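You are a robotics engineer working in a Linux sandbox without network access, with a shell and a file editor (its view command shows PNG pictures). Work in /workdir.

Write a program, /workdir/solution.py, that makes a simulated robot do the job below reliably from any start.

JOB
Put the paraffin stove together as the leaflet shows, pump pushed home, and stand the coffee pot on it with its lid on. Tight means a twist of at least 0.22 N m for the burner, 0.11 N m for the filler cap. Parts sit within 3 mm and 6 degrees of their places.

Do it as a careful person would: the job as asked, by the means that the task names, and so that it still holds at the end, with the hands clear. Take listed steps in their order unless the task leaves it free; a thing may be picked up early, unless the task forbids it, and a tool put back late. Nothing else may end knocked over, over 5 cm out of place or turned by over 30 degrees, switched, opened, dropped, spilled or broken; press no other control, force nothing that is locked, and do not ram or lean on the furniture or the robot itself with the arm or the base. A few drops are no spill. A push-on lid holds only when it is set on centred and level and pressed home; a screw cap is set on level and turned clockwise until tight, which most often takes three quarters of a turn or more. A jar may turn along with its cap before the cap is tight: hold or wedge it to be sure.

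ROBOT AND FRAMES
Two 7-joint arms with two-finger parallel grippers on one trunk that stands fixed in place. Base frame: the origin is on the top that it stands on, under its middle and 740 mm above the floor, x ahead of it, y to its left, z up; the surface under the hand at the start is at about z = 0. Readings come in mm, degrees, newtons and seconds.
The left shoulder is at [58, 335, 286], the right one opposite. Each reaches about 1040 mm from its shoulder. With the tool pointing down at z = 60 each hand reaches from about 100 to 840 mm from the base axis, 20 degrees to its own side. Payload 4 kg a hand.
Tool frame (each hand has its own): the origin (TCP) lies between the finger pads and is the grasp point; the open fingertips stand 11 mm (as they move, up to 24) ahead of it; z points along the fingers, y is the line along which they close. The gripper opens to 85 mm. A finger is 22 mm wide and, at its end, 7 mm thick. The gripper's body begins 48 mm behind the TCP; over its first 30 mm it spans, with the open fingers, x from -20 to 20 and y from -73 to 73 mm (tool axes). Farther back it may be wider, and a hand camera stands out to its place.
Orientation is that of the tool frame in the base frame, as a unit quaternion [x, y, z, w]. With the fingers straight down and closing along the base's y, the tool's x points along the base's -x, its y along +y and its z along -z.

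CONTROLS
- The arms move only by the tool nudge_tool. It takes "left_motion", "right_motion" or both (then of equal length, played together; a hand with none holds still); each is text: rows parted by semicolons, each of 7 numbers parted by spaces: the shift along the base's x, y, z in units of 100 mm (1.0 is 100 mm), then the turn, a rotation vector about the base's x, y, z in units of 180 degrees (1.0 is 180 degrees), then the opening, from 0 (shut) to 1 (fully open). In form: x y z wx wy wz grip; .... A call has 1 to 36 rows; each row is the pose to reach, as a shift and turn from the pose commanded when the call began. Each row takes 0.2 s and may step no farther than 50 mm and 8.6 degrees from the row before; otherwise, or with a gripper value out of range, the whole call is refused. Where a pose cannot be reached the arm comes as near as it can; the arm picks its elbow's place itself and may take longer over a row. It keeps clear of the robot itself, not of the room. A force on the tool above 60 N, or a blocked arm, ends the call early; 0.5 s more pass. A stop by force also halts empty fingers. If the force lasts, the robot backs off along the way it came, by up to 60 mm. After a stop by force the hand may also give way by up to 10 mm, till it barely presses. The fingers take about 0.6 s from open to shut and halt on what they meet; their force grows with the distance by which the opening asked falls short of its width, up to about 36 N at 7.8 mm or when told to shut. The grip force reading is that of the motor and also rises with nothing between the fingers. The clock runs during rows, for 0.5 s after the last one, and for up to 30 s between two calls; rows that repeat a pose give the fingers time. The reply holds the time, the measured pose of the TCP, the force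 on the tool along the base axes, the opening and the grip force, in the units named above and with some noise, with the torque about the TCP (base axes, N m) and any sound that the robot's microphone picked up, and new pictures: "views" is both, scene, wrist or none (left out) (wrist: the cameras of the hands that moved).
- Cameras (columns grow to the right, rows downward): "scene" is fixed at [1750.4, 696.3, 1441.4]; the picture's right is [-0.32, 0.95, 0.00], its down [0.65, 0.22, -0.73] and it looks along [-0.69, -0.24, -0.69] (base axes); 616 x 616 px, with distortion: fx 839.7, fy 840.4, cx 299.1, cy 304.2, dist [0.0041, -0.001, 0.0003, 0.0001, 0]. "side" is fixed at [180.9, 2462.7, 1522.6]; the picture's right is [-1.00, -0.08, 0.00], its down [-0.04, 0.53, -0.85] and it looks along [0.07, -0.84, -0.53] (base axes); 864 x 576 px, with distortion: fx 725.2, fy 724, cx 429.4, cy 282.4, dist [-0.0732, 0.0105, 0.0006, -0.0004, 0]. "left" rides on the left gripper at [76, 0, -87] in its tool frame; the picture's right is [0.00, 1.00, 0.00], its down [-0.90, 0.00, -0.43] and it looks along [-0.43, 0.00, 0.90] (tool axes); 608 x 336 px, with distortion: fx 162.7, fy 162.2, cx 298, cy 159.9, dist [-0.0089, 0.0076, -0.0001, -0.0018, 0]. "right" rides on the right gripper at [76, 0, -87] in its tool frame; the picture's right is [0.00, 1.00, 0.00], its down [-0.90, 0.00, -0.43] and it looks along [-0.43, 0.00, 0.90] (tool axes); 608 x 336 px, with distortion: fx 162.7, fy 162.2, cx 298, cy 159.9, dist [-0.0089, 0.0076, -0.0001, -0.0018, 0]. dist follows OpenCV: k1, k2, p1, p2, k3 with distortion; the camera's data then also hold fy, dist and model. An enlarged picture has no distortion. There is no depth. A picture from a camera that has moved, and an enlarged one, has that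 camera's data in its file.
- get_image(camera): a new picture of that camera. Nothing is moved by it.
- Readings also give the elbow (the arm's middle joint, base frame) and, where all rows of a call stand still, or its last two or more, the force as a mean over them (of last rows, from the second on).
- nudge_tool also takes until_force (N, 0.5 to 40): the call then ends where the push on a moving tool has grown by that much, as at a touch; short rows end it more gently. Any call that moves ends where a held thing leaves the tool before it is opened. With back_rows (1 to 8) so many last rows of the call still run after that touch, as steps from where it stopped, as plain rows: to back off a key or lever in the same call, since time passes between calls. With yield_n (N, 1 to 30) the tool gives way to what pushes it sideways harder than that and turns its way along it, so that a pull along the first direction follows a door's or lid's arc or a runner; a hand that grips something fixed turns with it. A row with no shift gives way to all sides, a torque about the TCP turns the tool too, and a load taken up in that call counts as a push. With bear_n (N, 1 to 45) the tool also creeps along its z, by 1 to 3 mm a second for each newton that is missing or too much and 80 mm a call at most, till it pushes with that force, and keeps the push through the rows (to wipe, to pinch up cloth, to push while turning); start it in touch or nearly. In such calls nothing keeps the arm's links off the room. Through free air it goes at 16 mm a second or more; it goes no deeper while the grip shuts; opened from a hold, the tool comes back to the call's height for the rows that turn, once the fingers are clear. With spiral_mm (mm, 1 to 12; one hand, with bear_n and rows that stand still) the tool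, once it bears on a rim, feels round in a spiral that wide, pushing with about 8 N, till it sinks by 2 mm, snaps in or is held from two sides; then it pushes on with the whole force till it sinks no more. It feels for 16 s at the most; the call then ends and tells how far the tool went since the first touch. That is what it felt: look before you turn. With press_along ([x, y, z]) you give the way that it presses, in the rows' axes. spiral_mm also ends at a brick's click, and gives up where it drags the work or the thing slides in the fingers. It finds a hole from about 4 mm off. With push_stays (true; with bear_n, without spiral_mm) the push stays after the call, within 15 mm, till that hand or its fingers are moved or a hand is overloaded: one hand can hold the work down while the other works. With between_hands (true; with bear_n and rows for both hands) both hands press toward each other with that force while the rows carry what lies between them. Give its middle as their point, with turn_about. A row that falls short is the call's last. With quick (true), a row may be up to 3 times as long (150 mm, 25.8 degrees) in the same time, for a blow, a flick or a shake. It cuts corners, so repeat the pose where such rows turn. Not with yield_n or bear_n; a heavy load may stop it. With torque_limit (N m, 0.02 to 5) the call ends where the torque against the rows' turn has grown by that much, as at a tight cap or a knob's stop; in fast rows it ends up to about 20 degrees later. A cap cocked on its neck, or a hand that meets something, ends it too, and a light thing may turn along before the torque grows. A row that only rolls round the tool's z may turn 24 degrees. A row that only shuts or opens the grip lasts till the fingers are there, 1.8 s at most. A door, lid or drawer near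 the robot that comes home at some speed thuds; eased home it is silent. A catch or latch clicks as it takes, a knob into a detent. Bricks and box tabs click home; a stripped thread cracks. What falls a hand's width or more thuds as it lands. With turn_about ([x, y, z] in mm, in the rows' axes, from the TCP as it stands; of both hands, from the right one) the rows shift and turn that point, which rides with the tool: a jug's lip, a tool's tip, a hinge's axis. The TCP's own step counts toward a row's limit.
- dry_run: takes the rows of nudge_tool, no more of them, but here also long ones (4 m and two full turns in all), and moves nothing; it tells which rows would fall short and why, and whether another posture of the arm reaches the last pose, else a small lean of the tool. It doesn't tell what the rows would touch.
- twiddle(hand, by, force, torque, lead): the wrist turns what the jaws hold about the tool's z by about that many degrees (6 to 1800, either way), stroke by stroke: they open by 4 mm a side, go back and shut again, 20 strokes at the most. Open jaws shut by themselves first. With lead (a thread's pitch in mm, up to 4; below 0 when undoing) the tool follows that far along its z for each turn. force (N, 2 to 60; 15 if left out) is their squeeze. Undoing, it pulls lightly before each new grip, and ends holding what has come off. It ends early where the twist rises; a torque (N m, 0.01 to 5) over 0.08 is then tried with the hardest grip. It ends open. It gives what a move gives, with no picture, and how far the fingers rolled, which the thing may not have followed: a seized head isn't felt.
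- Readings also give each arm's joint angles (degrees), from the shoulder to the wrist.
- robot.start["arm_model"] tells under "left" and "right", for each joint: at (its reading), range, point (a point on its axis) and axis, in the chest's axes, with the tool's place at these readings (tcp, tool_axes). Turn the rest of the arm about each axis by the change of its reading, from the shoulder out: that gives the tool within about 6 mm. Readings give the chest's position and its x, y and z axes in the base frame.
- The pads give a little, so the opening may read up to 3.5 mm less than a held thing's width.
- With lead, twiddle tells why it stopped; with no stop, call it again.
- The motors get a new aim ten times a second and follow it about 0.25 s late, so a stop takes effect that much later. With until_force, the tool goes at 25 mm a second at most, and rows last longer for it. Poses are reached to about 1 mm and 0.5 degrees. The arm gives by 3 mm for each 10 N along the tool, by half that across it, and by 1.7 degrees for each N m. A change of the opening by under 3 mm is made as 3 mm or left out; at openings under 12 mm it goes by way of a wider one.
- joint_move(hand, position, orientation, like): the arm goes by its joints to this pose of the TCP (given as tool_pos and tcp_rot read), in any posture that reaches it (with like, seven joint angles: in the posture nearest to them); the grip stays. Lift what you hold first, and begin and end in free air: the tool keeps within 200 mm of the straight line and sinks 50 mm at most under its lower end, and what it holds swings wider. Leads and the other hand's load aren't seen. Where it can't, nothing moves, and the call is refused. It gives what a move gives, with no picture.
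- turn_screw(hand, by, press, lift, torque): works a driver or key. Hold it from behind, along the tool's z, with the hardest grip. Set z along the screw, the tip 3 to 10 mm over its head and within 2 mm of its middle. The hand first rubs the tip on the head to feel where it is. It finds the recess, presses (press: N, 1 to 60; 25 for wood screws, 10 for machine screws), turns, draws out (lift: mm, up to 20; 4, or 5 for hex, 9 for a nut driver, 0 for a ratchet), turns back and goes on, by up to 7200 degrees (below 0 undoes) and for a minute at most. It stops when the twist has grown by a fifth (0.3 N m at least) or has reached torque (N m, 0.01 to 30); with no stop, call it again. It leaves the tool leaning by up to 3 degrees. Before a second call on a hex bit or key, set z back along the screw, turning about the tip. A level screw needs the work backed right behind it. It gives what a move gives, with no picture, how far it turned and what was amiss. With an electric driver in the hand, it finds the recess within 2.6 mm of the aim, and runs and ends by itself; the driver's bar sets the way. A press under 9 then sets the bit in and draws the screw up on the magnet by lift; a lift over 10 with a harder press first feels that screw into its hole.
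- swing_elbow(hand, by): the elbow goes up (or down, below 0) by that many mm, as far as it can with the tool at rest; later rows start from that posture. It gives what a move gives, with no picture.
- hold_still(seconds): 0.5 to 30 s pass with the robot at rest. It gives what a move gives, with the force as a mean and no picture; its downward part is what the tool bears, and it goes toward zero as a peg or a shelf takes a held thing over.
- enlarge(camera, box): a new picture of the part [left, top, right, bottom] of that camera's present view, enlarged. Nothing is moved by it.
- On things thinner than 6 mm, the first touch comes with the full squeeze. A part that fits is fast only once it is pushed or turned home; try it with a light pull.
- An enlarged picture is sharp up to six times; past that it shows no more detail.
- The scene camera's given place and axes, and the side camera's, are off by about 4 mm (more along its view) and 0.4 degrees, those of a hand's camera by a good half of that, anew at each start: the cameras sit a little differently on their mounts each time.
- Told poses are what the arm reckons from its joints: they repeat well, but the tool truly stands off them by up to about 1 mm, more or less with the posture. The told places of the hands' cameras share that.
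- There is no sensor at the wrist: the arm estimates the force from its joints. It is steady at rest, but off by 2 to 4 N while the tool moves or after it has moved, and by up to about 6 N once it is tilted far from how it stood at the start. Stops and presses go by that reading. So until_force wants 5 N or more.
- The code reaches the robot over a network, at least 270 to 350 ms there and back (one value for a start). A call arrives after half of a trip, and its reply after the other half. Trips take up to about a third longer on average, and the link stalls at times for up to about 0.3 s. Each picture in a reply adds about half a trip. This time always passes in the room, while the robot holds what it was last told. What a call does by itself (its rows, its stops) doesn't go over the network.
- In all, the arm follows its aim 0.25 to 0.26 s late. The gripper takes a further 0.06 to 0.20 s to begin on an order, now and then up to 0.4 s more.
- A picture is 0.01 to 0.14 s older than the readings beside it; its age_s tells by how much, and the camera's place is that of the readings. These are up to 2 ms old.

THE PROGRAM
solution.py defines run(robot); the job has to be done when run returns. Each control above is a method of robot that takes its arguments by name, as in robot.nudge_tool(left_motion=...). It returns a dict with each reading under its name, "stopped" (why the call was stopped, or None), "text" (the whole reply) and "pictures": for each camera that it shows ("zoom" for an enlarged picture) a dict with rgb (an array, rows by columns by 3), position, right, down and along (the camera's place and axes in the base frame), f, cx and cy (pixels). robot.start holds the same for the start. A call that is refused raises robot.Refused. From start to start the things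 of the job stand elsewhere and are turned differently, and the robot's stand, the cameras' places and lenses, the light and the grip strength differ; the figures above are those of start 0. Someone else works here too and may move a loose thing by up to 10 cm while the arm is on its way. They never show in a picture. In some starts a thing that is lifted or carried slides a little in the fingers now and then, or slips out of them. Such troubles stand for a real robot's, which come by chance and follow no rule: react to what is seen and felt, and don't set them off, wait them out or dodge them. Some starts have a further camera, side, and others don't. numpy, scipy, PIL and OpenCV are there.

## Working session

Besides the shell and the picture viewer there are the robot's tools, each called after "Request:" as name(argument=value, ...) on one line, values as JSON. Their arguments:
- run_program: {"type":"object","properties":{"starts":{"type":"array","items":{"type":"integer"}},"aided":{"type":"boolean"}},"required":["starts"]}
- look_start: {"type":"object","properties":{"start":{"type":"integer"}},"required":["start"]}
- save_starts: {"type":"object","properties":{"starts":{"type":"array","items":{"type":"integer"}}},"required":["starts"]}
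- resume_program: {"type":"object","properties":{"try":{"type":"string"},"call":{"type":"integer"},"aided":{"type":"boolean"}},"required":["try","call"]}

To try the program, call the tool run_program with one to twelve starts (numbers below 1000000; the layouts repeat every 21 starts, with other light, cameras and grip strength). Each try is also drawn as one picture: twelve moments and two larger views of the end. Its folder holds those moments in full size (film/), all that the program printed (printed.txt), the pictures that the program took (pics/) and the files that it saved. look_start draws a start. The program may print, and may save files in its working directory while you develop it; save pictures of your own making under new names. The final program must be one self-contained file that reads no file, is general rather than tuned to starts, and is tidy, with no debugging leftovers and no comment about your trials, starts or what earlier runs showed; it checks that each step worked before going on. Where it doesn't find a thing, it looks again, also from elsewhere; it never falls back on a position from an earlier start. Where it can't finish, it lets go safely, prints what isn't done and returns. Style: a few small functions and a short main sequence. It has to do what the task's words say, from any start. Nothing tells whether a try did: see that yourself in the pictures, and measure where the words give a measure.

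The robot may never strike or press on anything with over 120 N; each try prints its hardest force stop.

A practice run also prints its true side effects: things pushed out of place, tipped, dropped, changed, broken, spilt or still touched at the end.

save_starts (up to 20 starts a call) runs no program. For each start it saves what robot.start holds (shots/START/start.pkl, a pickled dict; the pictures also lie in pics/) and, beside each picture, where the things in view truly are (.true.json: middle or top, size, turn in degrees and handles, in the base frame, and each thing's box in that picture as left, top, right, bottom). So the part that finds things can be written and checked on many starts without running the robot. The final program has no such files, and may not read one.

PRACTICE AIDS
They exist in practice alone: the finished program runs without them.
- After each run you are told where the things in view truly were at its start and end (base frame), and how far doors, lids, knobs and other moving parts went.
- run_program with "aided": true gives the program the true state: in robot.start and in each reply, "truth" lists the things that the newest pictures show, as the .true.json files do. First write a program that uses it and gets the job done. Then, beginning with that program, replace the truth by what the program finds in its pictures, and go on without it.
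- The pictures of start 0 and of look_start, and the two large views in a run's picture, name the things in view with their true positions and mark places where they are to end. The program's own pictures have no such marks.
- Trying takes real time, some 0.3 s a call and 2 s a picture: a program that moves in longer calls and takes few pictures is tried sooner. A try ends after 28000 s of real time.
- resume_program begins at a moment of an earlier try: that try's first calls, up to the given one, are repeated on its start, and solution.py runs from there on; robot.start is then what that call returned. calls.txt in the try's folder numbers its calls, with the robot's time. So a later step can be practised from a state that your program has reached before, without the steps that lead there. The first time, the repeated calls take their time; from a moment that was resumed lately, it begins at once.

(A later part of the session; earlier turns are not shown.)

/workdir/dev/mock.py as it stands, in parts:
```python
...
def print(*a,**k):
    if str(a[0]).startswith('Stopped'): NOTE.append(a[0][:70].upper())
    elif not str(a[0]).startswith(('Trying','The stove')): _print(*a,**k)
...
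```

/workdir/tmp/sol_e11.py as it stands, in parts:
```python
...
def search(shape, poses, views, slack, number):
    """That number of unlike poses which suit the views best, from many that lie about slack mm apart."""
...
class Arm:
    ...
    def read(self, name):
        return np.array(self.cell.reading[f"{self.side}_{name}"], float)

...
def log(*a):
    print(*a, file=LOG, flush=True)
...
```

```bash
cd /workdir/dev && cat manip.py main.py devrun.py e11.py
```

```text
# ---------------------------------------------------------------- taking and placing

def close_on(hand, thing, tool, grasp):
    """From close by, goes on to the grasp and shuts the fingers."""
    hand.settle(tool @ shift(z=-NEAR))
    hand.move(tool, 5, until_force=12)
    arrived = apart(hand.pose, tool)[0] < 4.5
    if arrived:
        hand.set_grip(0)
    if not arrived or abs(hand.opening - grasp.width) > min(3, 0.5 + grasp.width / 3):
        let_go(hand)
        thing.lost = hand.other.held is not thing
        raise hand.snagged(tool, f"missed the {thing.kind}")


def pick(hand, thing, grasp, tool, lifts):
    """Takes the thing, keeping it in view as the hand comes near, and lifts it by those shifts."""
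    thing.pose = tool @ inv(grasp.pose)
    hand.other.park()
    hand.set_grip(FULL)
    hand.travel(tool @ shift(z=-HOVER))
    for _ in range(4):
        if not recheck(hand.cell, thing, [hand.zoom(thing.corners, 18)]):
            raise thing.missed()
        near = thing.pose @ grasp.pose @ shift(z=-NEAR)
        if apart(tool, near)[1] > 30:
            thing.rest_at(thing.pose)
            raise Failed(f"the {thing.kind} lies the other way round")
        if apart(hand.pose, near)[0] < 2.5:
            break
        hand.set_grip(grasp.gape)
        hand.settle(near)
    close_on(hand, thing, thing.pose @ grasp.pose, grasp)
    hand.hold(thing, grasp)
    for lift in lifts:
        hand.settle(frame(lift) @ hand.aim, 10)


def let_go(hand):
    hand.held = None
    hand.set_grip(hand.gape)
    hand.move(hand.aim @ shift(z=-HOVER), 15)


def draw(thing, hand, grasp, tool, move):
    """Slides the thing along the table."""
    pick(hand, thing, grasp, tool, [move])
    let_go(hand)
    thing.rest_at(frame(thing.pose[:3, 3] * [1, 1, 0], thing.rest[:3, :3]))


def hand_over(taker, costs):
    """Takes what the other hand holds, by a grasp that costs little later on."""
    giver, thing = taker.other, taker.other.held
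    grasp, pose = meeting(taker, costs)
    taker.park()
    giver.travel(pose @ inv(giver.in_hand))
    taker.set_grip(grasp.gape)
    taker.travel(thing.pose @ grasp.pose @ shift(z=-HOVER))
    look_in_hand(giver, [hand.zoom(thing.corners, 15) for hand in (giver, taker)])
    close_on(taker, thing, thing.pose @ grasp.pose, grasp)
    taker.hold(thing, grasp)
    let_go(giver)


def tool_for(hand, spot):
    """The tool's pose with the held thing on that spot, or None where the hand can't put it there."""
    (cost,), (tool,) = grasp_costs(hand, hand.held, shift(z=3) @ spot, grasp_now(hand), lifting, hand.cell.obstacles())
    return shift(z=-3) @ tool if np.isfinite(cost) else None


def set_down(hand, spot):
    """Puts the held thing on the table."""
    thing, tool = hand.held, tool_for(hand, spot)
    if tool is None:
        raise Failed(f"the {thing.kind} can't be put down as planned")
    spot = tool @ hand.in_hand
    hand.travel(shift(z=60) @ tool)
    hand.settle(shift(z=35) @ tool)
    look_in_hand(hand, [hand.zoom(thing.corners, 15)])
    hand.settle(shift(z=30) @ spot @ inv(hand.in_hand))
    hand.move(shift(z=-3) @ spot @ inv(hand.in_hand), 2, until_force=6)
    let_go(hand)
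    thing.rest_at(spot)


def put_aside(hand):
    """Sets the held thing back, or down wherever there is room for it."""
    thing = hand.held
    hand.other.park()
    spots = [spot for rest in (thing.next_rest, *thing.tumbles) for spot in free_spots(hand.cell, thing, rest, 40)]
    for spot in (thing.rest, *spots):
        if tool_for(hand, spot) is not None:
            return set_down(hand, spot)
    raise Failed(f"there is no room to put the {thing.kind} down")


def started(cell, step):
    """Whether a part that is pushed or screwed in is some way in already, so that it must not be lifted."""
    off = inv(cell.the(step.base).pose @ step.seat) @ cell.the(step.kind).pose
    return bool(step.holds) and norm(off[:2, 3]) < 5 and abs(off[2, 3]) < min(20, step.entry - 6) and tilt(off) < 8


def way_out(cell, step):
    """The shifts that lift the step's part clear; one that hangs in the mouth of its seat is drawn out first."""
    goal = cell.the(step.base).pose @ step.seat
    *aside, out = apply(inv(goal), cell.the(step.kind).pose[:3, 3])
    hanging = step.kind == "pump" and norm(aside) < 10 and out < step.entry + 5
    return [] if started(cell, step) else [(step.entry + 10 - out) * goal[:3, 2]] * int(hanging) + [60 * Z]


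def back_off(cell, step):
    """Takes the hands clear after something went wrong; a held part stays in its hand."""
    goal = cell.the(step.base).pose @ step.seat
    for hand in sorted(cell.hands, key=lambda hand: not hand.held):
        hand.aim = hand.pose
        if hand.duty in ("parked", "watching") or hand.pose[2, 3] > 300:
            continue
        with suppress(Failed):
            if hand.held and not started(cell, step):
                near = norm((hand.held.pose - goal)[:3, 3]) < step.entry + 20
                hand.move(frame((step.entry + 20) * goal[:3, 2] if near else 30 * Z) @ hand.pose, 5)
            else:
                let_go(hand)


def look_before_seat(hand, step, goal, busy=None):
    """Finds the held part and its base anew; a part that can't be made out is put down, to be taken afresh."""
    if not look_in_hand(hand, watch(hand, hand.held, hand.cell.the(step.base), apply(goal, step.entry * Z), busy)):
        put_aside(hand)
        raise Failed(f"the {step.kind} could not be made out in the fingers")


def bring(hand, step, seat):
    """Carries the held part to just before its seat."""
    goal = hand.cell.the(step.base).pose @ seat
    tool = goal @ inv(hand.in_hand)
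    hand.other.park()
    hand.travel(hover(step, goal) @ tool)
    busy = hand.body_points(hand.pose, tool, tool @ shift(z=-HOVER))
    look_before_seat(hand, step, goal, busy)


def line_up(hand, step, seat):
    """Moves the part before its seat, and looks, until it is in line with it. Gives the tool's pose at the seat."""
    base = hand.cell.the(step.base)
    for _ in range(4):
        goal = base.pose @ seat
        tool = goal @ inv(hand.in_hand)
        hand.settle(hover(step, goal, 0) @ tool)
        look_before_seat(hand, step, goal)
        distance, angle = apart(tool, base.pose @ seat @ inv(hand.in_hand))
        if distance < 2.5 and angle < 1.5:
            break
    return base.pose @ seat @ inv(hand.in_hand)


def steady(hand, base, hold):
    """Takes hold of the tank."""
    tool = base.pose @ hold.pose
    hand.set_grip(hold.gape)
    hand.travel(tool @ shift(z=-HOVER))
    close_on(hand, base, tool, hold)
    hand.duty = "holding"


def shortfall(hand, tool, way):
    return (hand.pose[:3, 3] - tool[:3, 3]) @ way


def lower(hand, step, tool, way):
    """Sets the part on its seat; where it meets an edge, it is tried a little to each side. Gives the tool's pose at the seat."""
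    for aside in (0 * X, *2 * SPINS[::4, :3, 0]):
        aim = frame(aside) @ tool
        hand.settle(frame((step.entry + 3) * way) @ aim)
        hand.move(frame(-step.past * way) @ aim, 2, until_force=9)
        log("   lowered", round(shortfall(hand, aim, way), 2))  # dev
        if shortfall(hand, aim, way) <= step.slack:
            return aim
        hand.move(frame((step.entry + 3) * way) @ aim, 5)
    raise Failed(f"the {step.kind} didn't go in")


def insert(hand, step, tool, way):
    """Puts the pump's leather into the tube. Gives the tool's pose at the seat."""
    hand.settle(frame((step.entry + 3) * way) @ tool)
    hand.move(frame((step.entry - 20) * way) @ tool, 3, until_force=9)
    return tool


def push_home(hand, step, tool, way):
    """Pushes the pump in, step by step, until the hands have come as close together as it takes."""
    holder = hand.other.pose
    hand.move(frame(12 * way) @ tool, 3, until_force=20)
    if shortfall(hand, tool, way) > 25:
        raise Failed("the pump didn't go in")
    for _ in range(20):
        short = shortfall(hand, tool, way) - shortfall(hand.other, holder, way)
        force = hand.read("contact_force") @ way
        log("   push", round(short, 1), round(force, 1))  # dev
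        if force > 48 or (short < 1 and force > 12):
            break
        hand.move(frame(-3 * way) @ hand.aim, 2)
    hand.move(frame(max(0, force) / 1.4 * way) @ hand.aim, 3)


def screw(hand, step, tool, way):
    """Starts the thread with the part as it is held, then takes it squarely and turns it until it is tight."""
    thing = hand.held
    axis, start = frame((tool @ hand.in_hand)[:3, 3]), hand.aim
    if shortfall(hand, tool, way) > 2.5:
        hand.play([shift(z=-0.2 * i) @ axis @ turn(Z, -8 * i) @ inv(axis) @ start for i in range(1, 12)], torque_limit=0.6)
    square = thing.variants(tool @ hand.in_hand) @ GRASPS[thing.kind][0].pose
    square = min(square, key=lambda pose: apart(pose, tool)[1])
    height, hand.held, tight = max(0, shortfall(hand, tool, way)), None, 0
    hand.set_grip(hand.width + 12)
    for _ in range(30):
        hand.settle(shift(z=height) @ square)
        stopped = hand.command("twiddle", hand=hand.side, by=120, lead=1.5, torque=step.torque, force=20)
        log("   twiddled", round(height, 2), hand.posture[6].round(), stopped)  # dev
        height, tight = max(0, height - 0.5), tight + 1 if stopped else 0
        if tight == 2:
            break
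    else:
        raise Failed(f"the {thing.kind} doesn't come tight")
    hand.aim = hand.pose


def lean_in(hand, step, tool, way):
    """Leans a leg inward as far as its socket lets it, so that it won't give under the ring and the pot."""
    pivot = tool @ hand.in_hand @ shift(z=step.entry / 2)
    hand.move(pivot @ turn(Y, -1.4) @ inv(pivot) @ tool)


def inspect(hand, thing, step):
    """Checks that the part sits in its place."""
    cell, base = hand.cell, hand.cell.the(step.base)
    views = watch(hand, thing, base, apply(base.pose @ step.seat, step.entry * Z))
    goal = base.pose @ step.seat
    moves = grid(6, 6, 14) if step.kind != "pump" else grid(14, 14, 4)
    thing.lost = not locate(cell, thing, views, goal, moves, FREE, frame(apply(goal, thing.shape.middle)))
    off = inv(goal) @ thing.pose
    distance = norm(apply(off, thing.shape.middle) - thing.shape.middle)
    angle = np.degrees(np.arccos(min(1, off[2, 2]))) if thing.shape.symmetric else apart(off, np.eye(4))[1]
    log(f"== {thing.kind} off {distance:.1f} mm {angle:.1f} deg", show(off))  # dev
    thing.level, thing.dropped = thing.pose[2, 3], thing.dropped or thing.lost
    if thing.lost or distance > 2.5 or angle > 5:
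        raise Failed(f"the {thing.kind} doesn't sit in its place")


def install(hand, step):
    """Fits the part that the hand holds."""
    cell, thing, base = hand.cell, hand.held, hand.cell.the(step.base)
    (_, tool, hold), = seat_costs(hand, thing, step, grasp_now(hand))
    seat = inv(base.pose) @ tool @ hand.in_hand
    if not started(cell, step):
        bring(hand, step, seat)
        tool = step.enter(hand, step, line_up(hand, step, seat), (base.pose @ seat)[:3, 2])
    if hold:
        steady(hand.other, base, hold)
    if step.finish:
        step.finish(hand, step, tool, (base.pose @ seat)[:3, 2])
    let_go(hand)
    thing.pose = base.pose @ seat
    if hold:
        let_go(hand.other)
    inspect(hand, thing, step)
    if step.kind == "pot":
        thing.rest_at(frame(thing.pose[:3, 3], (base.pose @ step.seat)[:3, :3]))
    else:
        base.shape = base.shape.joined(thing.shape, inv(base.pose) @ thing.pose if step.kind in ("leg", "ring") else step.seat)
        cell.things.remove(thing)
# ---------------------------------------------------------------- the job

# A part goes to its seat on its base along the seat's z, of which the last "entry" mm lie in or on the base.
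# It may stop "slack" mm short when it is first set on.
Step = namedtuple("Step", "kind base seat entry slack past enter finish holds torque", defaults=(2, 2, lower, None, (), 0))
STEPS = [
    Step("pump", "tank", TUBE @ shift(z=27), 67, enter=insert, finish=push_home, holds=socket_holds(SOCKETS[1])),
    Step("filler cap", "tank", FILLER_STUD @ shift(z=78), 10, 7.5, finish=screw, holds=socket_holds(*SOCKETS), torque=0.2),
    Step("spirit cup", "tank", shift(z=90), 14, 5),
    Step("burner", "tank", shift(z=93), 11, 8, finish=screw, holds=socket_holds(*SOCKETS), torque=0.35),
    Step("small cap", "tank", shift(z=137), 14, 6, past=8),
    Step("large cap", "tank", shift(z=137), 22, 6, past=8),
    *(Step("leg", "tank", socket @ shift(z=20), 38, 6, past=6, finish=lean_in) for socket in SOCKETS),
    Step("ring", "tank", shift(z=176), 9, 5, past=0.5),
    Step("pot", "tank", shift(z=186), 3, 8, past=0.5),
    Step("lid", "pot", shift(z=81), 11, 5, past=1.5),
]
TRIES = 8


def carry_out(thing, plan, grasp, tool, lifts=(60 * Z,)):
    pick(plan.hand, thing, grasp, tool, lifts)
    while plan.after:
        plan = plan.after
        hand_over(plan.hand, plan.cost)
    if plan.spot is not None:
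        set_down(plan.hand, plan.spot)


def fetch(cell, thing, step):
    """Gets the part into a hand that can fit it. Gives that hand."""
    for _ in range(8):
        for hand in cell.hands:
            if hand.held is thing:
                if np.isfinite(fit_costs(cell, thing, step, grasp_now(hand))[hand][0]):
                    return hand
                put_aside(hand)
        if slide := choose_slide(cell, thing):
            draw(thing, *slide)
        else:
            carry_out(thing, *choose(cell, thing, step), way_out(cell, step))
    raise Failed(f"the {thing.kind} can't be got hold of in the right way")


def make_room(cell, step):
    """Moves the tank where both hands can't work well on it as it stands."""
    for hand in cell.hands:
        if hand.held:
            put_aside(hand)
    if choice := choose_stand(cell, STEPS):
        carry_out(cell.the("tank"), *choice)


def assemble(cell, step):
    log("######", step.kind)  # dev
    install(fetch(cell, cell.the(step.kind), step), step)


def persist(cell, action, step):
    """Tries the action until it works; after each failure the hands draw back and whatever is missing is looked for."""
    for _ in range(TRIES):
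        try:
            find_lost(cell)
            return action(cell, step)
        except Failed as trouble:
            print(f"Trying again: {trouble}.")
            log("!!!! FAILED", trouble)  # dev
            back_off(cell, step)
    raise Hopeless(f"the {step.kind} could not be fitted")


def clear_hands(cell):
    for hand in cell.hands:
        with suppress(Failed):
            if hand.held:
                put_aside(hand)
            hand.park()


def run(robot):
    robot = begin(robot)  # dev
    cell, steps = Cell(robot), list(STEPS)
    try:
        survey(cell)
        persist(cell, make_room, steps[0])
        while steps:
            persist(cell, assemble, steps[0])
            steps.pop(0)
        print("The stove is put together and the pot stands on it with its lid on.")
    except (Failed, Hopeless) as trouble:
        print(f"Stopped: {trouble}. Not fitted: {', '.join(step.kind for step in steps)}.")
    clear_hands(cell)
    log("cpu", round(time.process_time() - robot.t0))  # dev
# ---- development only
LOG = None
def log(*a):
    print(*a, file=LOG, flush=True)
LAX = False
class Counted:
    def __init__(self, robot):
        self.robot, self.n, self.start, self.Refused, self.t0 = robot, 0, robot.start, robot.Refused, time.process_time()
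        self.seen = {}
    def __getattr__(self, name):
        def call(**a):
            self.n += 1
            try: r = getattr(self.robot, name)(**a)
            except self.Refused as e:
                log(f'#{self.n} {name} REFUSED {e}'); raise
            sides = [s for s in ('left', 'right') if f'{s}_motion' in a or a.get('hand') == s]
            opts = {k: v for k, v in a.items() if k not in ('left_motion', 'right_motion', 'position', 'orientation', 'like', 'hand')}
            extra = [l for l in r.get('text', '').split('\n') if l and not l.startswith(('time:', 'left_', 'right_', 'chest ', 'head pan', 'hardest press', 'stops so far', 'left joints allow', 'right joints allow', 'truth'))]
            if name == 'enlarge': extra = []
            if name == 'dry_run': sides, extra = [], extra[:2]
            log(f'#{self.n} t={r.get("time")} {name} {opts or ""}', *[f'{s[0].upper()} p={r[s + "_tool_pos"]} F={r[s + "_contact_force"]} T={r[s + "_ft_torque"]} w={r[s + "_opening"]} g={r[s + "_finger_force"]}' + (f' q={np.round(r[s + "_joint angles"]).astype(int).tolist()}' if name == 'joint_move' else '') for s in sides], ' | '.join(extra)[:420])
            for t in r.get('truth') or []:
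                key = t['name'] if t['name'] != 'stove leg' else None; v = (*t['centre'], t['tilt'], t['yaw'] if 'tank' in t['name'] or 'coffee pot' == t['name'][-10:] or not key else 0)
                if v not in self.seen.get(key, [])[-(1 if key else 9):]:
                    self.seen.setdefault(key, []).append(v); log('#0 T', t['name'], *(int(x) for x in v))
            return r
        return call
def at(t, dx=0, z=0, dyaw=0): return shift(t['centre'][0], t['centre'][1], z) @ turn(Z, t['yaw'] + dyaw) @ shift(dx)
def truth_poses(T):
    W = {}
    for t in T:
        n = t['name']
        simple = {'spirit cup': 'spirit cup', 'small burner cap': 'small cap', 'large burner cap': 'large cap', 'filler cap': 'filler cap', 'burner peg': 'peg', 'pot ring': 'ring', 'coffee pot lid': 'lid', 'copper coffee pot': 'pot', 'stove leaflet': 'leaflet'}
        if n in simple: W[simple[n]] = at(t)
        elif n == 'stove tank': W['tank'] = at(t, 2.5)
        elif n == 'pump plunger': W['pump'] = at(t, -48, 20, -90) @ turn(Y, 90); W['pump rest'] = at(t, 0, 0, -90)
        elif n == 'burner': W['burner'] = frame(t['centre']) @ turn(Y, t['tilt']) @ shift(z=-29)
        elif n == 'leg stand': W['leg stand'] = at(t, 0, 0, -90)
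    if 'leg stand' not in W:
        L = [t for t in T if t['name'] == 'stove leg']; t = dict(L[0], centre=np.mean([l['centre'] for l in L], 0)); W['leg stand'] = at(t, 6)
    return W
def layout_of(start):
    A = pickle.load(open('/workdir/tmp/allth.pkl', 'rb'))
    k = min(A, key=lambda k: sum(norm(np.subtract(t['centre'], A[k][t['name']]['centre'])) if t['name'] in A[k] else 100 for t in start['truth'] if t['name'] != 'stove leg'))
    return k, list(A[k].values())
def truth_world(cell, T):
    W = truth_poses(T)
    cell.things = [Thing(k, p) for k, p in W.items()] + [Thing('leg', W['leg stand'] @ p) for p in LEG_PLACES]
    if 'peg' in W:
        P = W['peg']; cell.wall = np.r_[P[:2, 1], P[:2, 1] @ P[:2, 3] + 575]
def save(cell, name):
    robot = cell.robot; cell.robot = None; pics = cell.reading.pop('pictures', None)
    pickle.dump(cell, open(f'ck_{name}_{robot.n}.pkl', 'wb')); cell.robot = robot
    log(f'==== checkpoint {name} call {robot.n} cpu {time.process_time() - robot.t0:.0f}')
def restore(robot, pattern):
    f = sorted(glob.glob('/workdir/runs/' + pattern))[-1]
    cell = pickle.load(open(f, 'rb')); cell.robot = robot; robot.n = int(f.split('_')[-1][:-4]); cell.reading.update(robot.start)
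    for h in cell.hands:
        if not hasattr(h, 'aim'): h.aim = h.pose
    return cell
def begin(robot):
    global LOG
    import __main__
    for c in (Cell, Hand, Arm, Thing, Shape, View):
        c.__module__ = '__main__'; setattr(__main__, c.__name__, c)
    LOG = open('log.txt', 'w')
    return Counted(robot)
SHOT = [0]
def keep(name, views, items):
    SHOT[0] += 1
    with open('fits.pkl', 'ab') as f:
        pickle.dump(dict(n=SHOT[0], kind=name, pose=items[0][1], pieces=len(items[0][0].pieces), views=[dict(told=v.told, mount=v.mount.copy(), f=v.f, centre=v.centre, blockers=[(s.pieces, p) for s, p in v.blockers if len(s.pieces) < 12]) for v in views]), f)
    sheet([overlay(v, items) for v in views], f'fit{SHOT[0]:03d}_{name.replace(" ", "_")}.jpg')
# trace of the ring's and the pot's shifts, with a shortened job
ON=[False]
def trace(cell,what):
    w=[h for h in cell.hands if h.duty=='watching']
    if not w or not ON[0]: return
    w=w[0]; hand=w.other; tank=cell.the('tank'); kinds={t.kind:t for t in cell.things}
    if hand.pose[2,3]>440: return
    ring=kinds['ring'].pose if 'ring' in kinds else tank.pose@shift(z=176)
    pot=kinds['pot']; near=norm((pot.pose-tank.pose)[:2,3])<20
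    v=w.zoom(apply(tank.pose,lathe((95,0),(95,280 if near else 200))),2)
    if near: v.blockers=v.blockers+[(SHAPES['pot'],pot.pose)]
    vt=copy(v); vt.blockers=v.blockers+[(SHAPES['ring'],ring)]
    T,s=refine(SHAPES['tank'],tank.pose,[vt],(3,3,0,0,0,2),3)
    held=hand.held.kind if hand.held else None
    R,sr=refine(SHAPES['ring'],ring,[v],(3,3,0,0,0,0) if held!='ring' else (3,3,0,1,1,0),3)
    out=f'TR {what:8s} hand {np.round(hand.pose[:3,3]-T[:3,3],1)} ring {np.round((R-T)[:2,3],1)} z{R[2,3]-T[2,3]:.0f} {sr:.2f}'
    if near:
        vp=copy(v); vp.blockers=v.blockers[:-1]
        P,sp=refine(SHAPES['pot'],pot.pose if held=='pot' else frame([*pot.pose[:2,3],T[2,3]+186],pot.pose[:3,:3]),[vp],(3,3,0,2,2,2),3)
        out+=f' pot {np.round((P-T)[:2,3],1)} tilt {np.round(np.degrees(P[:2,2]),1)} {sp:.2f}'
    log(out)
_play=Hand.play
def play(h,poses,**o):
    r=_play(h,poses,**o); trace(h.cell,'lower' if 'until_force' in o else 'grip' if len(poses)==1 and poses[0] is h.aim and abs(h.pose[2,3]-poses[0][2,3])<3 else 'move'); return r
Hand.play=play
def run(robot):
    robot=begin(robot); cell=Cell(robot)
    survey(cell)
    for step in STEPS[6:9]: persist(cell,assemble,step)
    ON[0]=True
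    for step in (STEPS[9],STEPS[10],STEPS[10],STEPS[10],STEPS[11]): persist(cell,assemble,step)
    clear_hands(cell)
```

```bash
cd /workdir && cat tmp/seg.sh; grep -n "FAILED\|####\|^==" runs/031_start6/log.txt | cut -c1-200; echo; grep -n "FAILED\|####\|^==" runs/031_start7/log.txt | cut -c1-200
```

```text
# seg.sh run from-regex nth lines
awk -v p="$2" -v n="$3" '$0~p{c++} c>=n{print}' runs/$1/log.txt | grep -v "enlarge\|joint_move" | sed -E 's/ypr//g; s/  */ /g; s/ T=\[[^]]*\]//; s/ t=[0-9.]*//; s/nudge_tool //; s/\[ /[/g; s/ moved .*\] \[/ [/' | cut -c1-150 | head -$4
196:###### leg
242:== leg off 1.5 mm 1.1 deg [ 0.41 -0.36 -0.34] ypr [ 0.23 -1.1  -0.11]
243:###### leg
293:== leg off 1.3 mm 1.1 deg [ 0.37 -0.07 -0.17] ypr [ 0.27 -1.02  0.15]
294:###### leg
346:== leg off 2.2 mm 1.1 deg [-0.05  1.93 -0.1 ] ypr [-0.1  -1.02  0.31]
347:###### ring
404:== ring off 1.2 mm 0.1 deg [0.41 0.92 0.69] ypr [ 0.05 -0.04 -0.07]
405:###### pot
462:== pot off 1.1 mm 1.1 deg [ 0.2  -0.89  1.04] ypr [-0.42  0.11 -1.  ]
463:###### pot
479:!!!! FAILED the pot slipped out of the fingers
481:!!!! FAILED the left hand was stopped on its way
536:###### pot
594:== pot off 1.3 mm 0.9 deg [-0.5   0.8   1.21] ypr [0.34 0.71 0.36]
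595:###### pot
651:== pot off 2.4 mm 0.8 deg [0.7  0.93 2.19] ypr [0.7  0.16 0.39]
652:###### lid
708:== lid off 0.9 mm 0.0 deg [-0.37  0.09 -0.86] ypr [ 0.57 -0.02 -0.04]

217:###### leg
264:== leg off 1.3 mm 1.2 deg [ 0.52 -0.19 -0.09] ypr [-0.06 -1.16 -0.17]
265:###### leg
312:== leg off 0.9 mm 1.2 deg [ 1.   -0.46 -0.07] ypr [-0.06 -1.17 -0.23]
313:###### leg
380:!!!! FAILED the leg didn't go in
382:###### leg
405:!!!! FAILED the leg has slid in the fingers
407:###### leg
423:!!!! FAILED the leg has slid in the fingers
425:###### leg
444:!!!! FAILED the leg slipped out of the fingers
462:###### leg
510:== leg off 1.7 mm 1.1 deg [ 0.27 -0.39 -0.5 ] ypr [-0.12 -1.08  0.02]
511:###### ring
530:!!!! FAILED the ring slipped out of the fingers
542:###### ring
600:== ring off 1.0 mm 0.2 deg [-0.83  0.53 -0.07] ypr [-0.17 -0.18 -0.17]
601:###### pot
619:!!!! FAILED the pot slipped out of the fingers
629:###### pot
631:!!!! FAILED neither hand can take the pot to its place
644:###### pot
646:!!!! FAILED neither hand can take the pot to its place
656:###### pot
658:!!!! FAILED neither hand can take the pot to its place
669:###### pot
671:!!!! FAILED neither hand can take the pot to its place
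681:###### pot
683:!!!! FAILED neither hand can take the pot to its place
694:###### pot
696:!!!! FAILED neither hand can take the pot to its place
706:###### pot
708:!!!! FAILED neither hand can take the pot to its place
```

```bash
cd /workdir && cat dev/dbg.py | head -60; ls runs/031_start6 | head -5; ls runs/031_start6 | wc -l; df -h /workdir | tail -1; du -sh runs
```

```text
import json,pickle,glob,os,sys,time
from PIL import Image
import warnings; warnings.filterwarnings('ignore',message='Gimbal')
np.set_printoptions(precision=2,suppress=True,linewidth=200)
def loadpic(p):
    d=json.load(open(p+'.json')); d={k:(np.array(v) if isinstance(v,list) else v) for k,v in d.items()}; d['rgb']=np.array(Image.open(p+'.png').convert('RGB')); return d
def overlay(view,items,k=1.0,crop=False):
    im=cv2.resize(np.ascontiguousarray(view.rgb[:,:,::-1]),None,fx=k,fy=k,interpolation=cv2.INTER_CUBIC)
    allp=[]
    for shape,pose in items:
        t=Trace(shape,pose,view,1)
        if not len(t.local): continue
        m=t.residuals(pose,0.4)[1]; allp.append(t.pixels)
        for p,mm in zip(t.pixels,m):
            cv2.circle(im,tuple(np.int32(((p+.5)*k-.5)*16)),10,(0,255,0) if mm>.4 else (255,0,255),-1,cv2.LINE_AA,4)
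    if crop and allp:
        p=np.vstack(allp)*k; a=np.maximum(p.min(0)-20,0).astype(int); b=(p.max(0)+20).astype(int); im=im[a[1]:b[1],a[0]:b[0]]
    return np.ascontiguousarray(im[::-1,::-1])
def sheet(ims,out,width=1900):
    rows=[[]];w=0
    for im in ims:
        if w+im.shape[1]>width and rows[-1]: rows.append([]);w=0
        rows[-1].append(im);w+=im.shape[1]
    W=max(sum(i.shape[1] for i in r) for r in rows)
    M=np.zeros((sum(max(i.shape[0] for i in r) for r in rows),W,3),np.uint8);y=0
    for r in rows:
        x=0
        for i in r: M[y:y+i.shape[0],x:x+i.shape[1]]=i;x+=i.shape[1]
        y+=max(i.shape[0] for i in r)
    cv2.imwrite(out,M)
def show(T):
    return f"{T[:3,3].round(2)} ypr {Rot.from_matrix(T[:3,:3]).as_euler('ZYX',degrees=True).round(2)}"
def fitshape(make,par,free,pose,views,spread,mount=None,iters=4,reach=2.0,sd=2.0):
    from scipy.spatial import cKDTree
    par=dict(par)
    for it in range(iters):
        s=make(**par); pose,sc=refine(s,pose,views,spread,reach if it==0 else 1.0,mount)
        disp=[]
        for k in free:
            q=dict(par);q[k]+=0.02; s2=make(**q); d,i=cKDTree(s2.points).query(s.points); D=(s2.points[i]-s.points)/0.02; D[d>0.08]=0; disp.append(D)
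        tree=cKDTree(s.points)
        n=len(free); sp=np.r_[spread,np.multiply([3,3,3,.3,.3,.3],mount is not None)]*np.tile([1,1,1]+[np.pi/180]*3,2)+1e-7
        H=np.diag(np.r_[1/sp**2,np.full(n,1/sd**2)]);b=np.zeros(12+n)
        sig=max(0.25,0.9*0.65**it)
        for v in views:
            t=Trace(s,pose,v,2.5)
            if not len(t.local): continue
            gap,m=t.residuals(pose,sig); Jp,Jc=t.slopes(pose); idx=tree.query(t.local)[1]
            J=np.c_[Jp,Jc,np.array([(Jp[:,:3]*D[idx]).sum(1) for D in disp]).T]
            w=t.weight*m/(m+.2)/(3*t.scale*.3)**2
            H+=J.T@(J*w[:,None]);b+=J.T@(w*gap)
        st=np.linalg.solve(H,b); pose=twisted(pose,st[:6])
        if mount is not None: mount[:]=twisted(mount,st[6:12])
        for k,d in zip(free,st[12:]): par[k]+=d
    sdv=np.sqrt(np.diag(np.linalg.inv(H)))[12:]
    print('score',round(sc,3),show(pose)); print(' '.join(f'{k}={par[k]:.2f}({e:.2f})' for k,e in zip(free,sdv)))
    return par,pose
calls.txt
film
film.png
fit001_cal.jpg
fit002_cal.jpg
92
/dev/vda        252G  9.1G   73G  12% /
7.4G	runs
```

```bash
cd /workdir && sed -n 463,540p runs/031_start6/log.txt | grep -v "enlarge" | sed -E 's/ypr//g; s/  */ /g; s/ T=\[[^]]*\]//; s/nudge_tool //; s/\[ /[/g' | cut -c1-230; echo ------; sed -n 601,645p runs/031_start7/log.txt | grep -v "enlarge" | sed -E 's/ypr//g; s/  */ /g; s/ T=\[[^]]*\]//; s/nudge_tool //; s/\[ /[/g' | cut -c1-230
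```

```text
###### pot
plan pot left 0.7 grasp 5 first 0.3 None
#349 t=866.1 joint_move R p=[387.3, -62.6, 415.8] F=[0.1, 1.3, -1.2] w=85.1 g=0.1 q=[10, 10, -2, 88, -40, 86, -21] 
#350 t=869.1 joint_move R p=[375.4, -245.8, 594.4] F=[-1.7, 0.5, -0.1] w=85.1 g=0.1 q=[11, -5, -3, 60, -1, 105, 1] 
#351 t=870.5 L p=[439.9, 124.8, 332.0] F=[0.7, -0.4, -3.4] w=85.1 g=0.1 
#352 t=873.2 joint_move L p=[429.1, 124.1, 332.9] F=[1.4, -0.5, -4.0] w=85.1 g=0.0 q=[14, 12, 0, 91, -20, 75, -3] 
 located pot 0.64 [431.65 142.45 187.33] [142.76 -0. -0. ] moved [-0.52 0.72 0.97] [-0.45 0. -0. ] [0.64 0.64 0.64 0.5 ]
#354 t=875.5 L p=[429.2, 124.2, 332.9] F=[1.4, -0.4, -3.9] w=30.1 g=0.1 
#355 t=876.5 L p=[427.8, 113.7, 307.4] F=[0.0, 0.2, -2.2] w=29.4 g=0.0 
 located pot 0.66 [431.8 142.42 186.78] [142.61 -0. -0. ] moved [-0.14 -0.07 -0.55] [-0.15 0. -0. ] [0.66 0.66 0.53 0.52]
#357 t=878.3 L p=[427.7, 114.1, 307.7] F=[0.0, 0.1, -2.2] w=30.1 g=0.1 
#358 t=880.9 {'until_force': 12} L p=[426.3, 98.7, 267.7] F=[0.8, 0.8, -1.5] w=29.4 g=0.1 
#359 t=882.4 L p=[426.4, 98.9, 267.9] F=[0.6, 0.9, -1.7] w=4.5 g=17.6 
#360 t=885.0 L p=[426.2, 99.6, 328.1] F=[2.4, 0.0, -2.6] w=0.0 g=16.3 heard: thud | stopped in row 7 (left hand): the held thing left the tool; the commanded pose is now the measured one
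!!!! FAILED the pot slipped out of the fingers
#361 t=886.2 joint_move L p=[426.2, 99.6, 328.0] F=[2.4, -0.1, -2.7] w=0.0 g=16.7 q=[17, 13, -2, 91, -20, 73, -6] stopped (left hand): the held thing left the tool; the commanded pose is now the measured one
!!!! FAILED the left hand was stopped on its way
#362 t=888.9 joint_move L p=[332.0, 200.4, 423.9] F=[1.4, -0.6, -4.6] w=0.0 g=16.6 q=[21, -20, 0, 106, -4, 69, 10] 
#364 t=893.7 joint_move L p=[354.3, 65.6, 426.6] F=[1.2, 0.0, -3.6] w=0.0 g=16.4 q=[63, 15, -4, 77, 34, 101, 70] 
#366 t=899.1 joint_move L p=[371.1, 177.5, 377.2] F=[0.0, -1.0, -2.9] w=0.0 g=16.4 q=[24, 13, -2, 80, 0, 98, -2] 
#367 t=903.8 joint_move L p=[431.7, 253.2, 427.2] F=[1.3, 0.1, -3.2] w=0.0 g=16.9 q=[-13, 10, 3, 84, -34, 96, -75] 
 located pot 0.15 [419.95 154.97 186.36] [20.12 -0. -0. ] moved [16.34 -2.3 -0. ] [-123.09 -0. -0. ] [0.1 0.13 0.15 0.12]
 located pot 0.22 [408.09 148.05 270.47] [-39.28 -14.63 -175.03] moved [-0.25 0.04 -0.82] [0.09 0.51 0.1 ] [0.22 0.22 0.2 0.21]
#369 t=924.2 joint_move L p=[431.3, 254.5, 500.4] F=[1.2, -0.1, -2.8] w=0.0 g=16.8 q=[-13, 10, 3, 70, -36, 107, -82] 
#370 t=926.0 L p=[431.3, 254.4, 499.9] F=[1.2, -0.1, -2.9] w=85.1 g=0.1 
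#371 t=927.2 joint_move R p=[376.8, -247.3, 594.2] F=[-0.2, 0.6, 0.1] w=85.1 g=0.1 q=[11, -5, -3, 60, -1, 105, 1] 
#372 t=928.3 joint_move R p=[375.4, -245.6, 594.3] F=[0.1, -1.4, -0.2] w=85.1 g=0.1 q=[11, -5, -3, 60, -1, 105, 1] 
#373 t=931.5 joint_move L p=[356.4, 173.7, 476.9] F=[1.4, -0.8, -2.9] w=85.1 g=0.1 q=[8, 5, -5, 72, -17, 106, -42] 
#374 t=934.6 joint_move L p=[292.6, 134.5, 478.4] F=[0.6, -0.5, -4.1] w=85.1 g=0.1 q=[28, 0, -12, 75, 0, 105, 0] 
#380 t=939.6 joint_move L p=[531.0, 204.6, 558.0] F=[0.0, -0.2, -3.5] w=85.1 g=0.0 q=[14, 15, -1, 45, 0, 100, 0] 
#388 t=945.3 joint_move L p=[385.6, 358.9, 594.8] F=[1.2, -1.0, -2.9] w=85.1 g=0.0 q=[-5, -5, 0, 60, 0, 105, 1] 
#396 t=951.4 joint_move L p=[335.5, 506.7, 594.2] F=[0.3, -1.1, -3.9] w=85.1 g=0.1 q=[-30, -5, 3, 60, 0, 105, 0] 
#397 t=953.5 joint_move L p=[223.4, 613.1, 594.3] F=[1.4, -0.8, -3.2] w=85.1 g=0.0 q=[-57, -5, 2, 60, 0, 105, 0] 
#398 t=955.8 joint_move R p=[292.2, -134.8, 478.4] F=[-0.7, -0.9, 0.1] w=85.1 g=0.0 q=[23, 0, -17, 75, 0, 105, 0] 
detect pot
 votes [1.19 0.51 0.23 0.22]
#404 t=966.0 joint_move R p=[402.6, -22.8, 268.3] F=[0.2, 1.5, 2.4] w=85.1 g=0.0 q=[41, 26, -1, 80, 1, 79, 3] 
#406 t=970.5 joint_move R p=[309.4, 34.2, 240.4] F=[0.2, 0.3, 2.1] w=85.1 g=0.1 q=[78, 28, 0, 94, 34, 74, 58] 
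#408 t=975.6 joint_move R p=[287.8, -77.7, 194.9] F=[0.0, -0.3, -1.0] w=85.1 g=0.0 q=[42, 16, 0, 110, -7, 59, -9] 
#409 t=980.0 joint_move R p=[375.8, -126.7, 240.5] F=[-1.3, 0.3, 0.2] w=85.1 g=0.0 q=[10, 5, 4, 127, -49, 45, -76] 
 located pot 0.56 [404.33 -19.96 0. ] [109.02 0. -0. ] moved [0.44 -0.34 -0. ] [0.19 0. -0. ] [0.56 0.56 0.56 0.56]
###### pot
plan pot left 0.7 grasp 12 first 0.3 None
#411 t=986.2 joint_move R p=[407.0, -138.1, 410.5] F=[-0.2, -0.7, -0.6] w=85.1 g=0.0 q=[12, 0, 1, 93, -25, 76, -38] 
#412 t=989.1 joint_move R p=[375.1, -245.9, 594.4] F=[-1.2, 0.6, -0.3] w=85.1 g=0.0 q=[14, -5, 0, 60, 0, 105, 0] 
#413 t=990.2 joint_move L p=[222.2, 613.1, 594.2] F=[1.4, 0.1, -2.9] w=85.1 g=0.1 q=[-57, -5, 2, 60, 0, 105, 0] 
------
###### pot
plan pot right 0.7 grasp 0 first 0.3 None
#461 t=1196.8 joint_move L p=[489.2, 412.9, 445.8] F=[1.5, -0.5, 0.3] w=59.6 g=0.0 q=[-12, 10, -1, 70, 0, 90, 27] 
#462 t=1200.0 joint_move L p=[222.9, 613.0, 594.6] F=[1.1, 0.6, -0.1] w=59.6 g=0.1 q=[-56, -5, 3, 60, 0, 105, 0] 
#463 t=1203.3 joint_move R p=[399.7, -165.5, 214.9] F=[0.4, -0.5, 0.3] w=85.1 g=0.1 q=[41, 23, -3, 101, 23, 70, 74] 
#464 t=1206.4 joint_move R p=[433.3, -332.7, 146.6] F=[-0.1, -1.1, 0.7] w=85.1 g=0.1 q=[-4, 34, -1, 96, -4, 70, 79] 
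 located pot 0.62 [451.16 -337.13 1.32] [103.54 -0. 0. ] moved [0.62 0.5 1.34] [-0.2 0. -0. ] [0.62 0.62 0.61 0.51]
#466 t=1208.8 R p=[433.4, -332.3, 146.8] F=[0.0, -1.3, 0.7] w=30.1 g=0.1 
#467 t=1209.9 R p=[423.4, -329.4, 122.6] F=[-0.2, -0.7, 0.4] w=30.1 g=0.0 
 located pot 0.58 [451.03 -336.86 0.67] [103.53 -0. 0. ] moved [0.29 0.06 -0.65] [-0.01 0. -0. ] [0.58 0.58 0.58 0.48]
#469 t=1211.7 R p=[423.4, -329.4, 121.1] F=[-0.4, -1.2, 0.0] w=30.1 g=0.0 
#470 t=1214.4 {'until_force': 12} R p=[408.9, -324.5, 82.1] F=[-1.1, -0.6, -0.6] w=30.1 g=0.1 
#471 t=1215.9 R p=[409.3, -324.6, 82.3] F=[-0.5, -0.7, -0.2] w=4.3 g=35.1 
#472 t=1218.1 R p=[409.5, -324.4, 142.4] F=[0.2, -1.4, -3.8] w=4.0 g=34.3 
#473 t=1221.4 joint_move R p=[408.7, -326.1, 370.3] F=[-0.3, -0.9, -3.8] w=4.0 g=35.0 q=[-4, 19, -1, 75, -4, 106, 76] 
#474 t=1223.2 joint_move R p=[416.5, -313.3, 367.6] F=[-0.5, 0.2, 0.0] w=0.0 g=28.6 q=[-2, 19, 0, 75, -5, 104, 72] heard: thud | stopped (right hand): the held thing left the tool; the commanded pose is now the measured one
!!!! FAILED the pot slipped out of the fingers
#475 t=1226.3 joint_move R p=[449.2, -339.2, 269.0] F=[-1.4, -0.9, 0.9] w=0.0 g=28.7 q=[2, 16, 1, 95, 3, 73, 43] 
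#477 t=1230.2 joint_move R p=[374.0, -261.4, 240.0] F=[0.1, -2.0, 0.2] w=0.0 g=28.5 q=[40, 5, -6, 127, 44, 57, 62] 
#479 t=1234.7 joint_move R p=[390.0, -341.3, 215.7] F=[-0.3, 0.3, -1.3] w=0.0 g=28.8 q=[5, 22, -2, 101, 10, 75, 12] 
#480 t=1238.4 joint_move R p=[480.6, -444.2, 240.3] F=[-0.5, -1.4, -1.0] w=0.0 g=27.9 q=[-31, 38, 0, 75, -23, 93, -39] 
 located pot 0.05 [458.32 -335.74 -0.02] [-48.57 -0. 0. ] moved [0.27 -6.79 0. ] [-152.32 -0.01 0. ] [0.01 0.05 0.05 0.04]
 located pot 0.43 [538.76 -350.39 63.49] [60.59 -14.05 95.69] moved [0.03 -0.02 0.01] [0.18 -0. -0. ] [0.43 0.43 0.4 0.3 ]
###### pot
plan pot left inf grasp 0 first inf None
!!!! FAILED neither hand can take the pot to its place
#482 t=1270.4 R p=[480.6, -444.1, 240.3] F=[-0.4, -1.5, -0.9] w=30.1 g=0.0 
#483 t=1272.3 R p=[491.0, -482.7, 297.0] F=[-1.3, -2.5, 1.6] w=30.1 g=0.1 
#484 t=1275.0 joint_move R p=[579.2, -369.7, 282.6] F=[-1.4, -1.4, -0.7] w=30.1 g=0.1 q=[-6, 32, 3, 68, -6, 82, -66] 
#486 t=1278.1 joint_move R p=[542.9, -359.4, 274.0] F=[0.8, -0.1, -0.1] w=30.1 g=0.0 q=[-14, 17, 4, 97, -27, 57, -84] 
#487 t=1280.5 joint_move R p=[472.8, -401.0, 254.2] F=[1.3, -0.4, 1.2] w=30.1 g=0.0 q=[-21, 3, 5, 126, -46, 32, -103] 
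#489 t=1286.5 joint_move R p=[531.6, -315.6, 243.0] F=[-0.5, -0.8, 0.6] w=30.1 g=0.1 q=[-4, 22, 1, 91, -12, 63, -22] 
#490 t=1291.6 joint_move R p=[597.6, -300.3, 270.1] F=[0.9, -0.6, -0.4] w=30.1 g=0.1 q=[15, 42, -1, 57, 22, 94, 59] 
 located pot 0.39 [538.24 -350.74 63.28] [61.21 -13.87 95.37] moved [-0.6 -0.09 -0.27] [-0.25 0.59 -0.17] [0.39 0.39 0.35 0.31]
 located pot 0.55 [538.09 -350.94 63.42] [59.53 -32.38 96.07] moved [0. 0.02 -0. ] [-0. 0. 0.01] [0.55 0.55 0.51 0.54]
###### pot
plan pot left inf grasp 0 first inf None
```

```bash
cd /workdir; cp -r dev tmp/dev_bak9; python3 - <<'E'
import glob,re,collections
tot=collections.Counter(); n=0
for f in sorted(glob.glob('runs/0[23]*_start*/log.txt')):
    r=f.split('/')[1]
    if int(r[:3]) not in (25,26,28,29,30,31): continue
    L=open(f).read().split('\n'); ev=[]; n+=1
    for i,l in enumerate(L):
        m=re.match(r'!!!! FAILED the (.*) (slipped out|has slid)',l)
        if m:
            j=i-1
            while not re.search(r' p=\[',L[j]): j-=1
            z=float(re.search(r'p=\[[^,]*, [^,]*, ([^\]]*)\]',L[j]).group(1)); kind='J' if 'joint_move' in L[j] else 'n'
            ev.append(f"{m.group(1)}{'~' if 'slid' in m.group(2) else ''}@{z:.0f}{kind}")
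    if ev: print(r,ev)
print(n)
E
```

```text
025_start74 ['burner@81n']
026_start69 ['spirit cup@83n']
026_start71 ['leg@443J']
026_start95 ['large cap@234J']
028_start106 ['pump@63n', 'pump~@65n', 'leg@83n']
028_start107 ['leg~@363J', 'lid@111n']
028_start108 ['ring@309J']
028_start109 ['leg~@276J']
028_start112 ['ring@79n']
029_start132 ['small cap@152J']
029_start136 ['burner@92n']
029_start139 ['filler cap@88n', 'burner@232J', 'leg~@229n', 'leg~@200J', 'pot~@288J', 'pot@303J']
030_start140 ['leg~@199J']
030_start149 ['burner@240J']
030_start156 ['ring@201J']
030_start160 ['burner@170J', 'pot@144n']
031_start6 ['pot@328n']
031_start7 ['leg~@230n', 'leg~@200J', 'leg@231n', 'ring@75n', 'pot@368J']
51
```

View /workdir/start0/pics/000_scene.png

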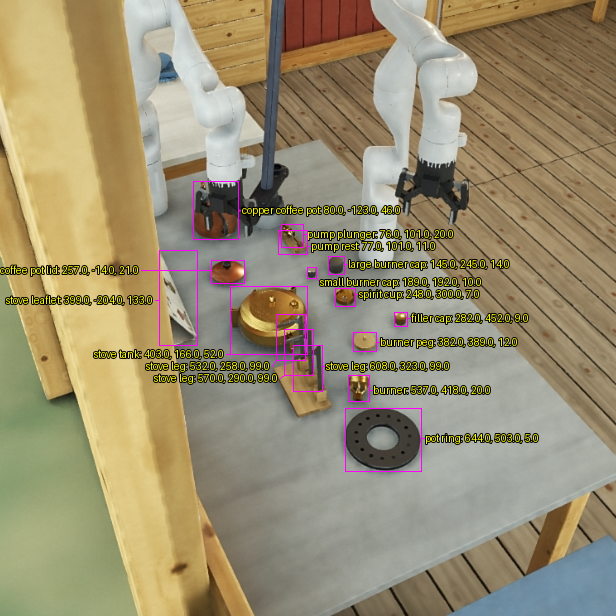

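```bash
cd /workdir && ls start0/pics; ls runs/030_start156 | grep -v "^fit"; head -c 1500 runs/030_start156/printed.txt; cat tmp/end*.py 2>/dev/null | head -30; ls tmp/*.py tmp/*.sh
```

```text
000_left.json
000_left.png
000_right.json
000_right.png
000_scene.json
000_scene.png
000_side.json
000_side.png
calls.txt
film
film.png
log.txt
pics
printed.txt
solution.py
Trying again: the left hand missed the ring.
Trying again: the ring slipped out of the fingers.
The stove is put together and the pot stands on it with its lid on.
tmp/b1.py
tmp/b2.py
tmp/c1.py
tmp/c2.py
tmp/c3.py
tmp/c4.py
tmp/c5.py
tmp/cal.py
tmp/caltest.py
tmp/d1.py
tmp/d2.py
tmp/d3.py
tmp/drops.py
tmp/edit1.py
tmp/edit2.py
tmp/edit3.py
tmp/edit4.py
tmp/edit5.py
tmp/edit6.py
tmp/edit7.py
tmp/edit8.py
tmp/f2.py
tmp/f3.py
tmp/f4.py
tmp/f5.py
tmp/fk.py
tmp/ft.py
tmp/lay.py
tmp/lay2.py
tmp/legtest.py
tmp/lt2.py
tmp/lt3.py
tmp/mockdrop.py
tmp/motion_old.py
tmp/plan_view.py
tmp/q1.py
tmp/q2.py
tmp/room.py
tmp/room2.py
tmp/seg.sh
tmp/segj.sh
tmp/sol_e11.py
tmp/sway.py
tmp/t.py
tmp/t1.py
tmp/torq.py
tmp/tri.py
tmp/v.py
tmp/v1.py
tmp/v2.py
tmp/v3.py
tmp/w.py
tmp/w1.py
```

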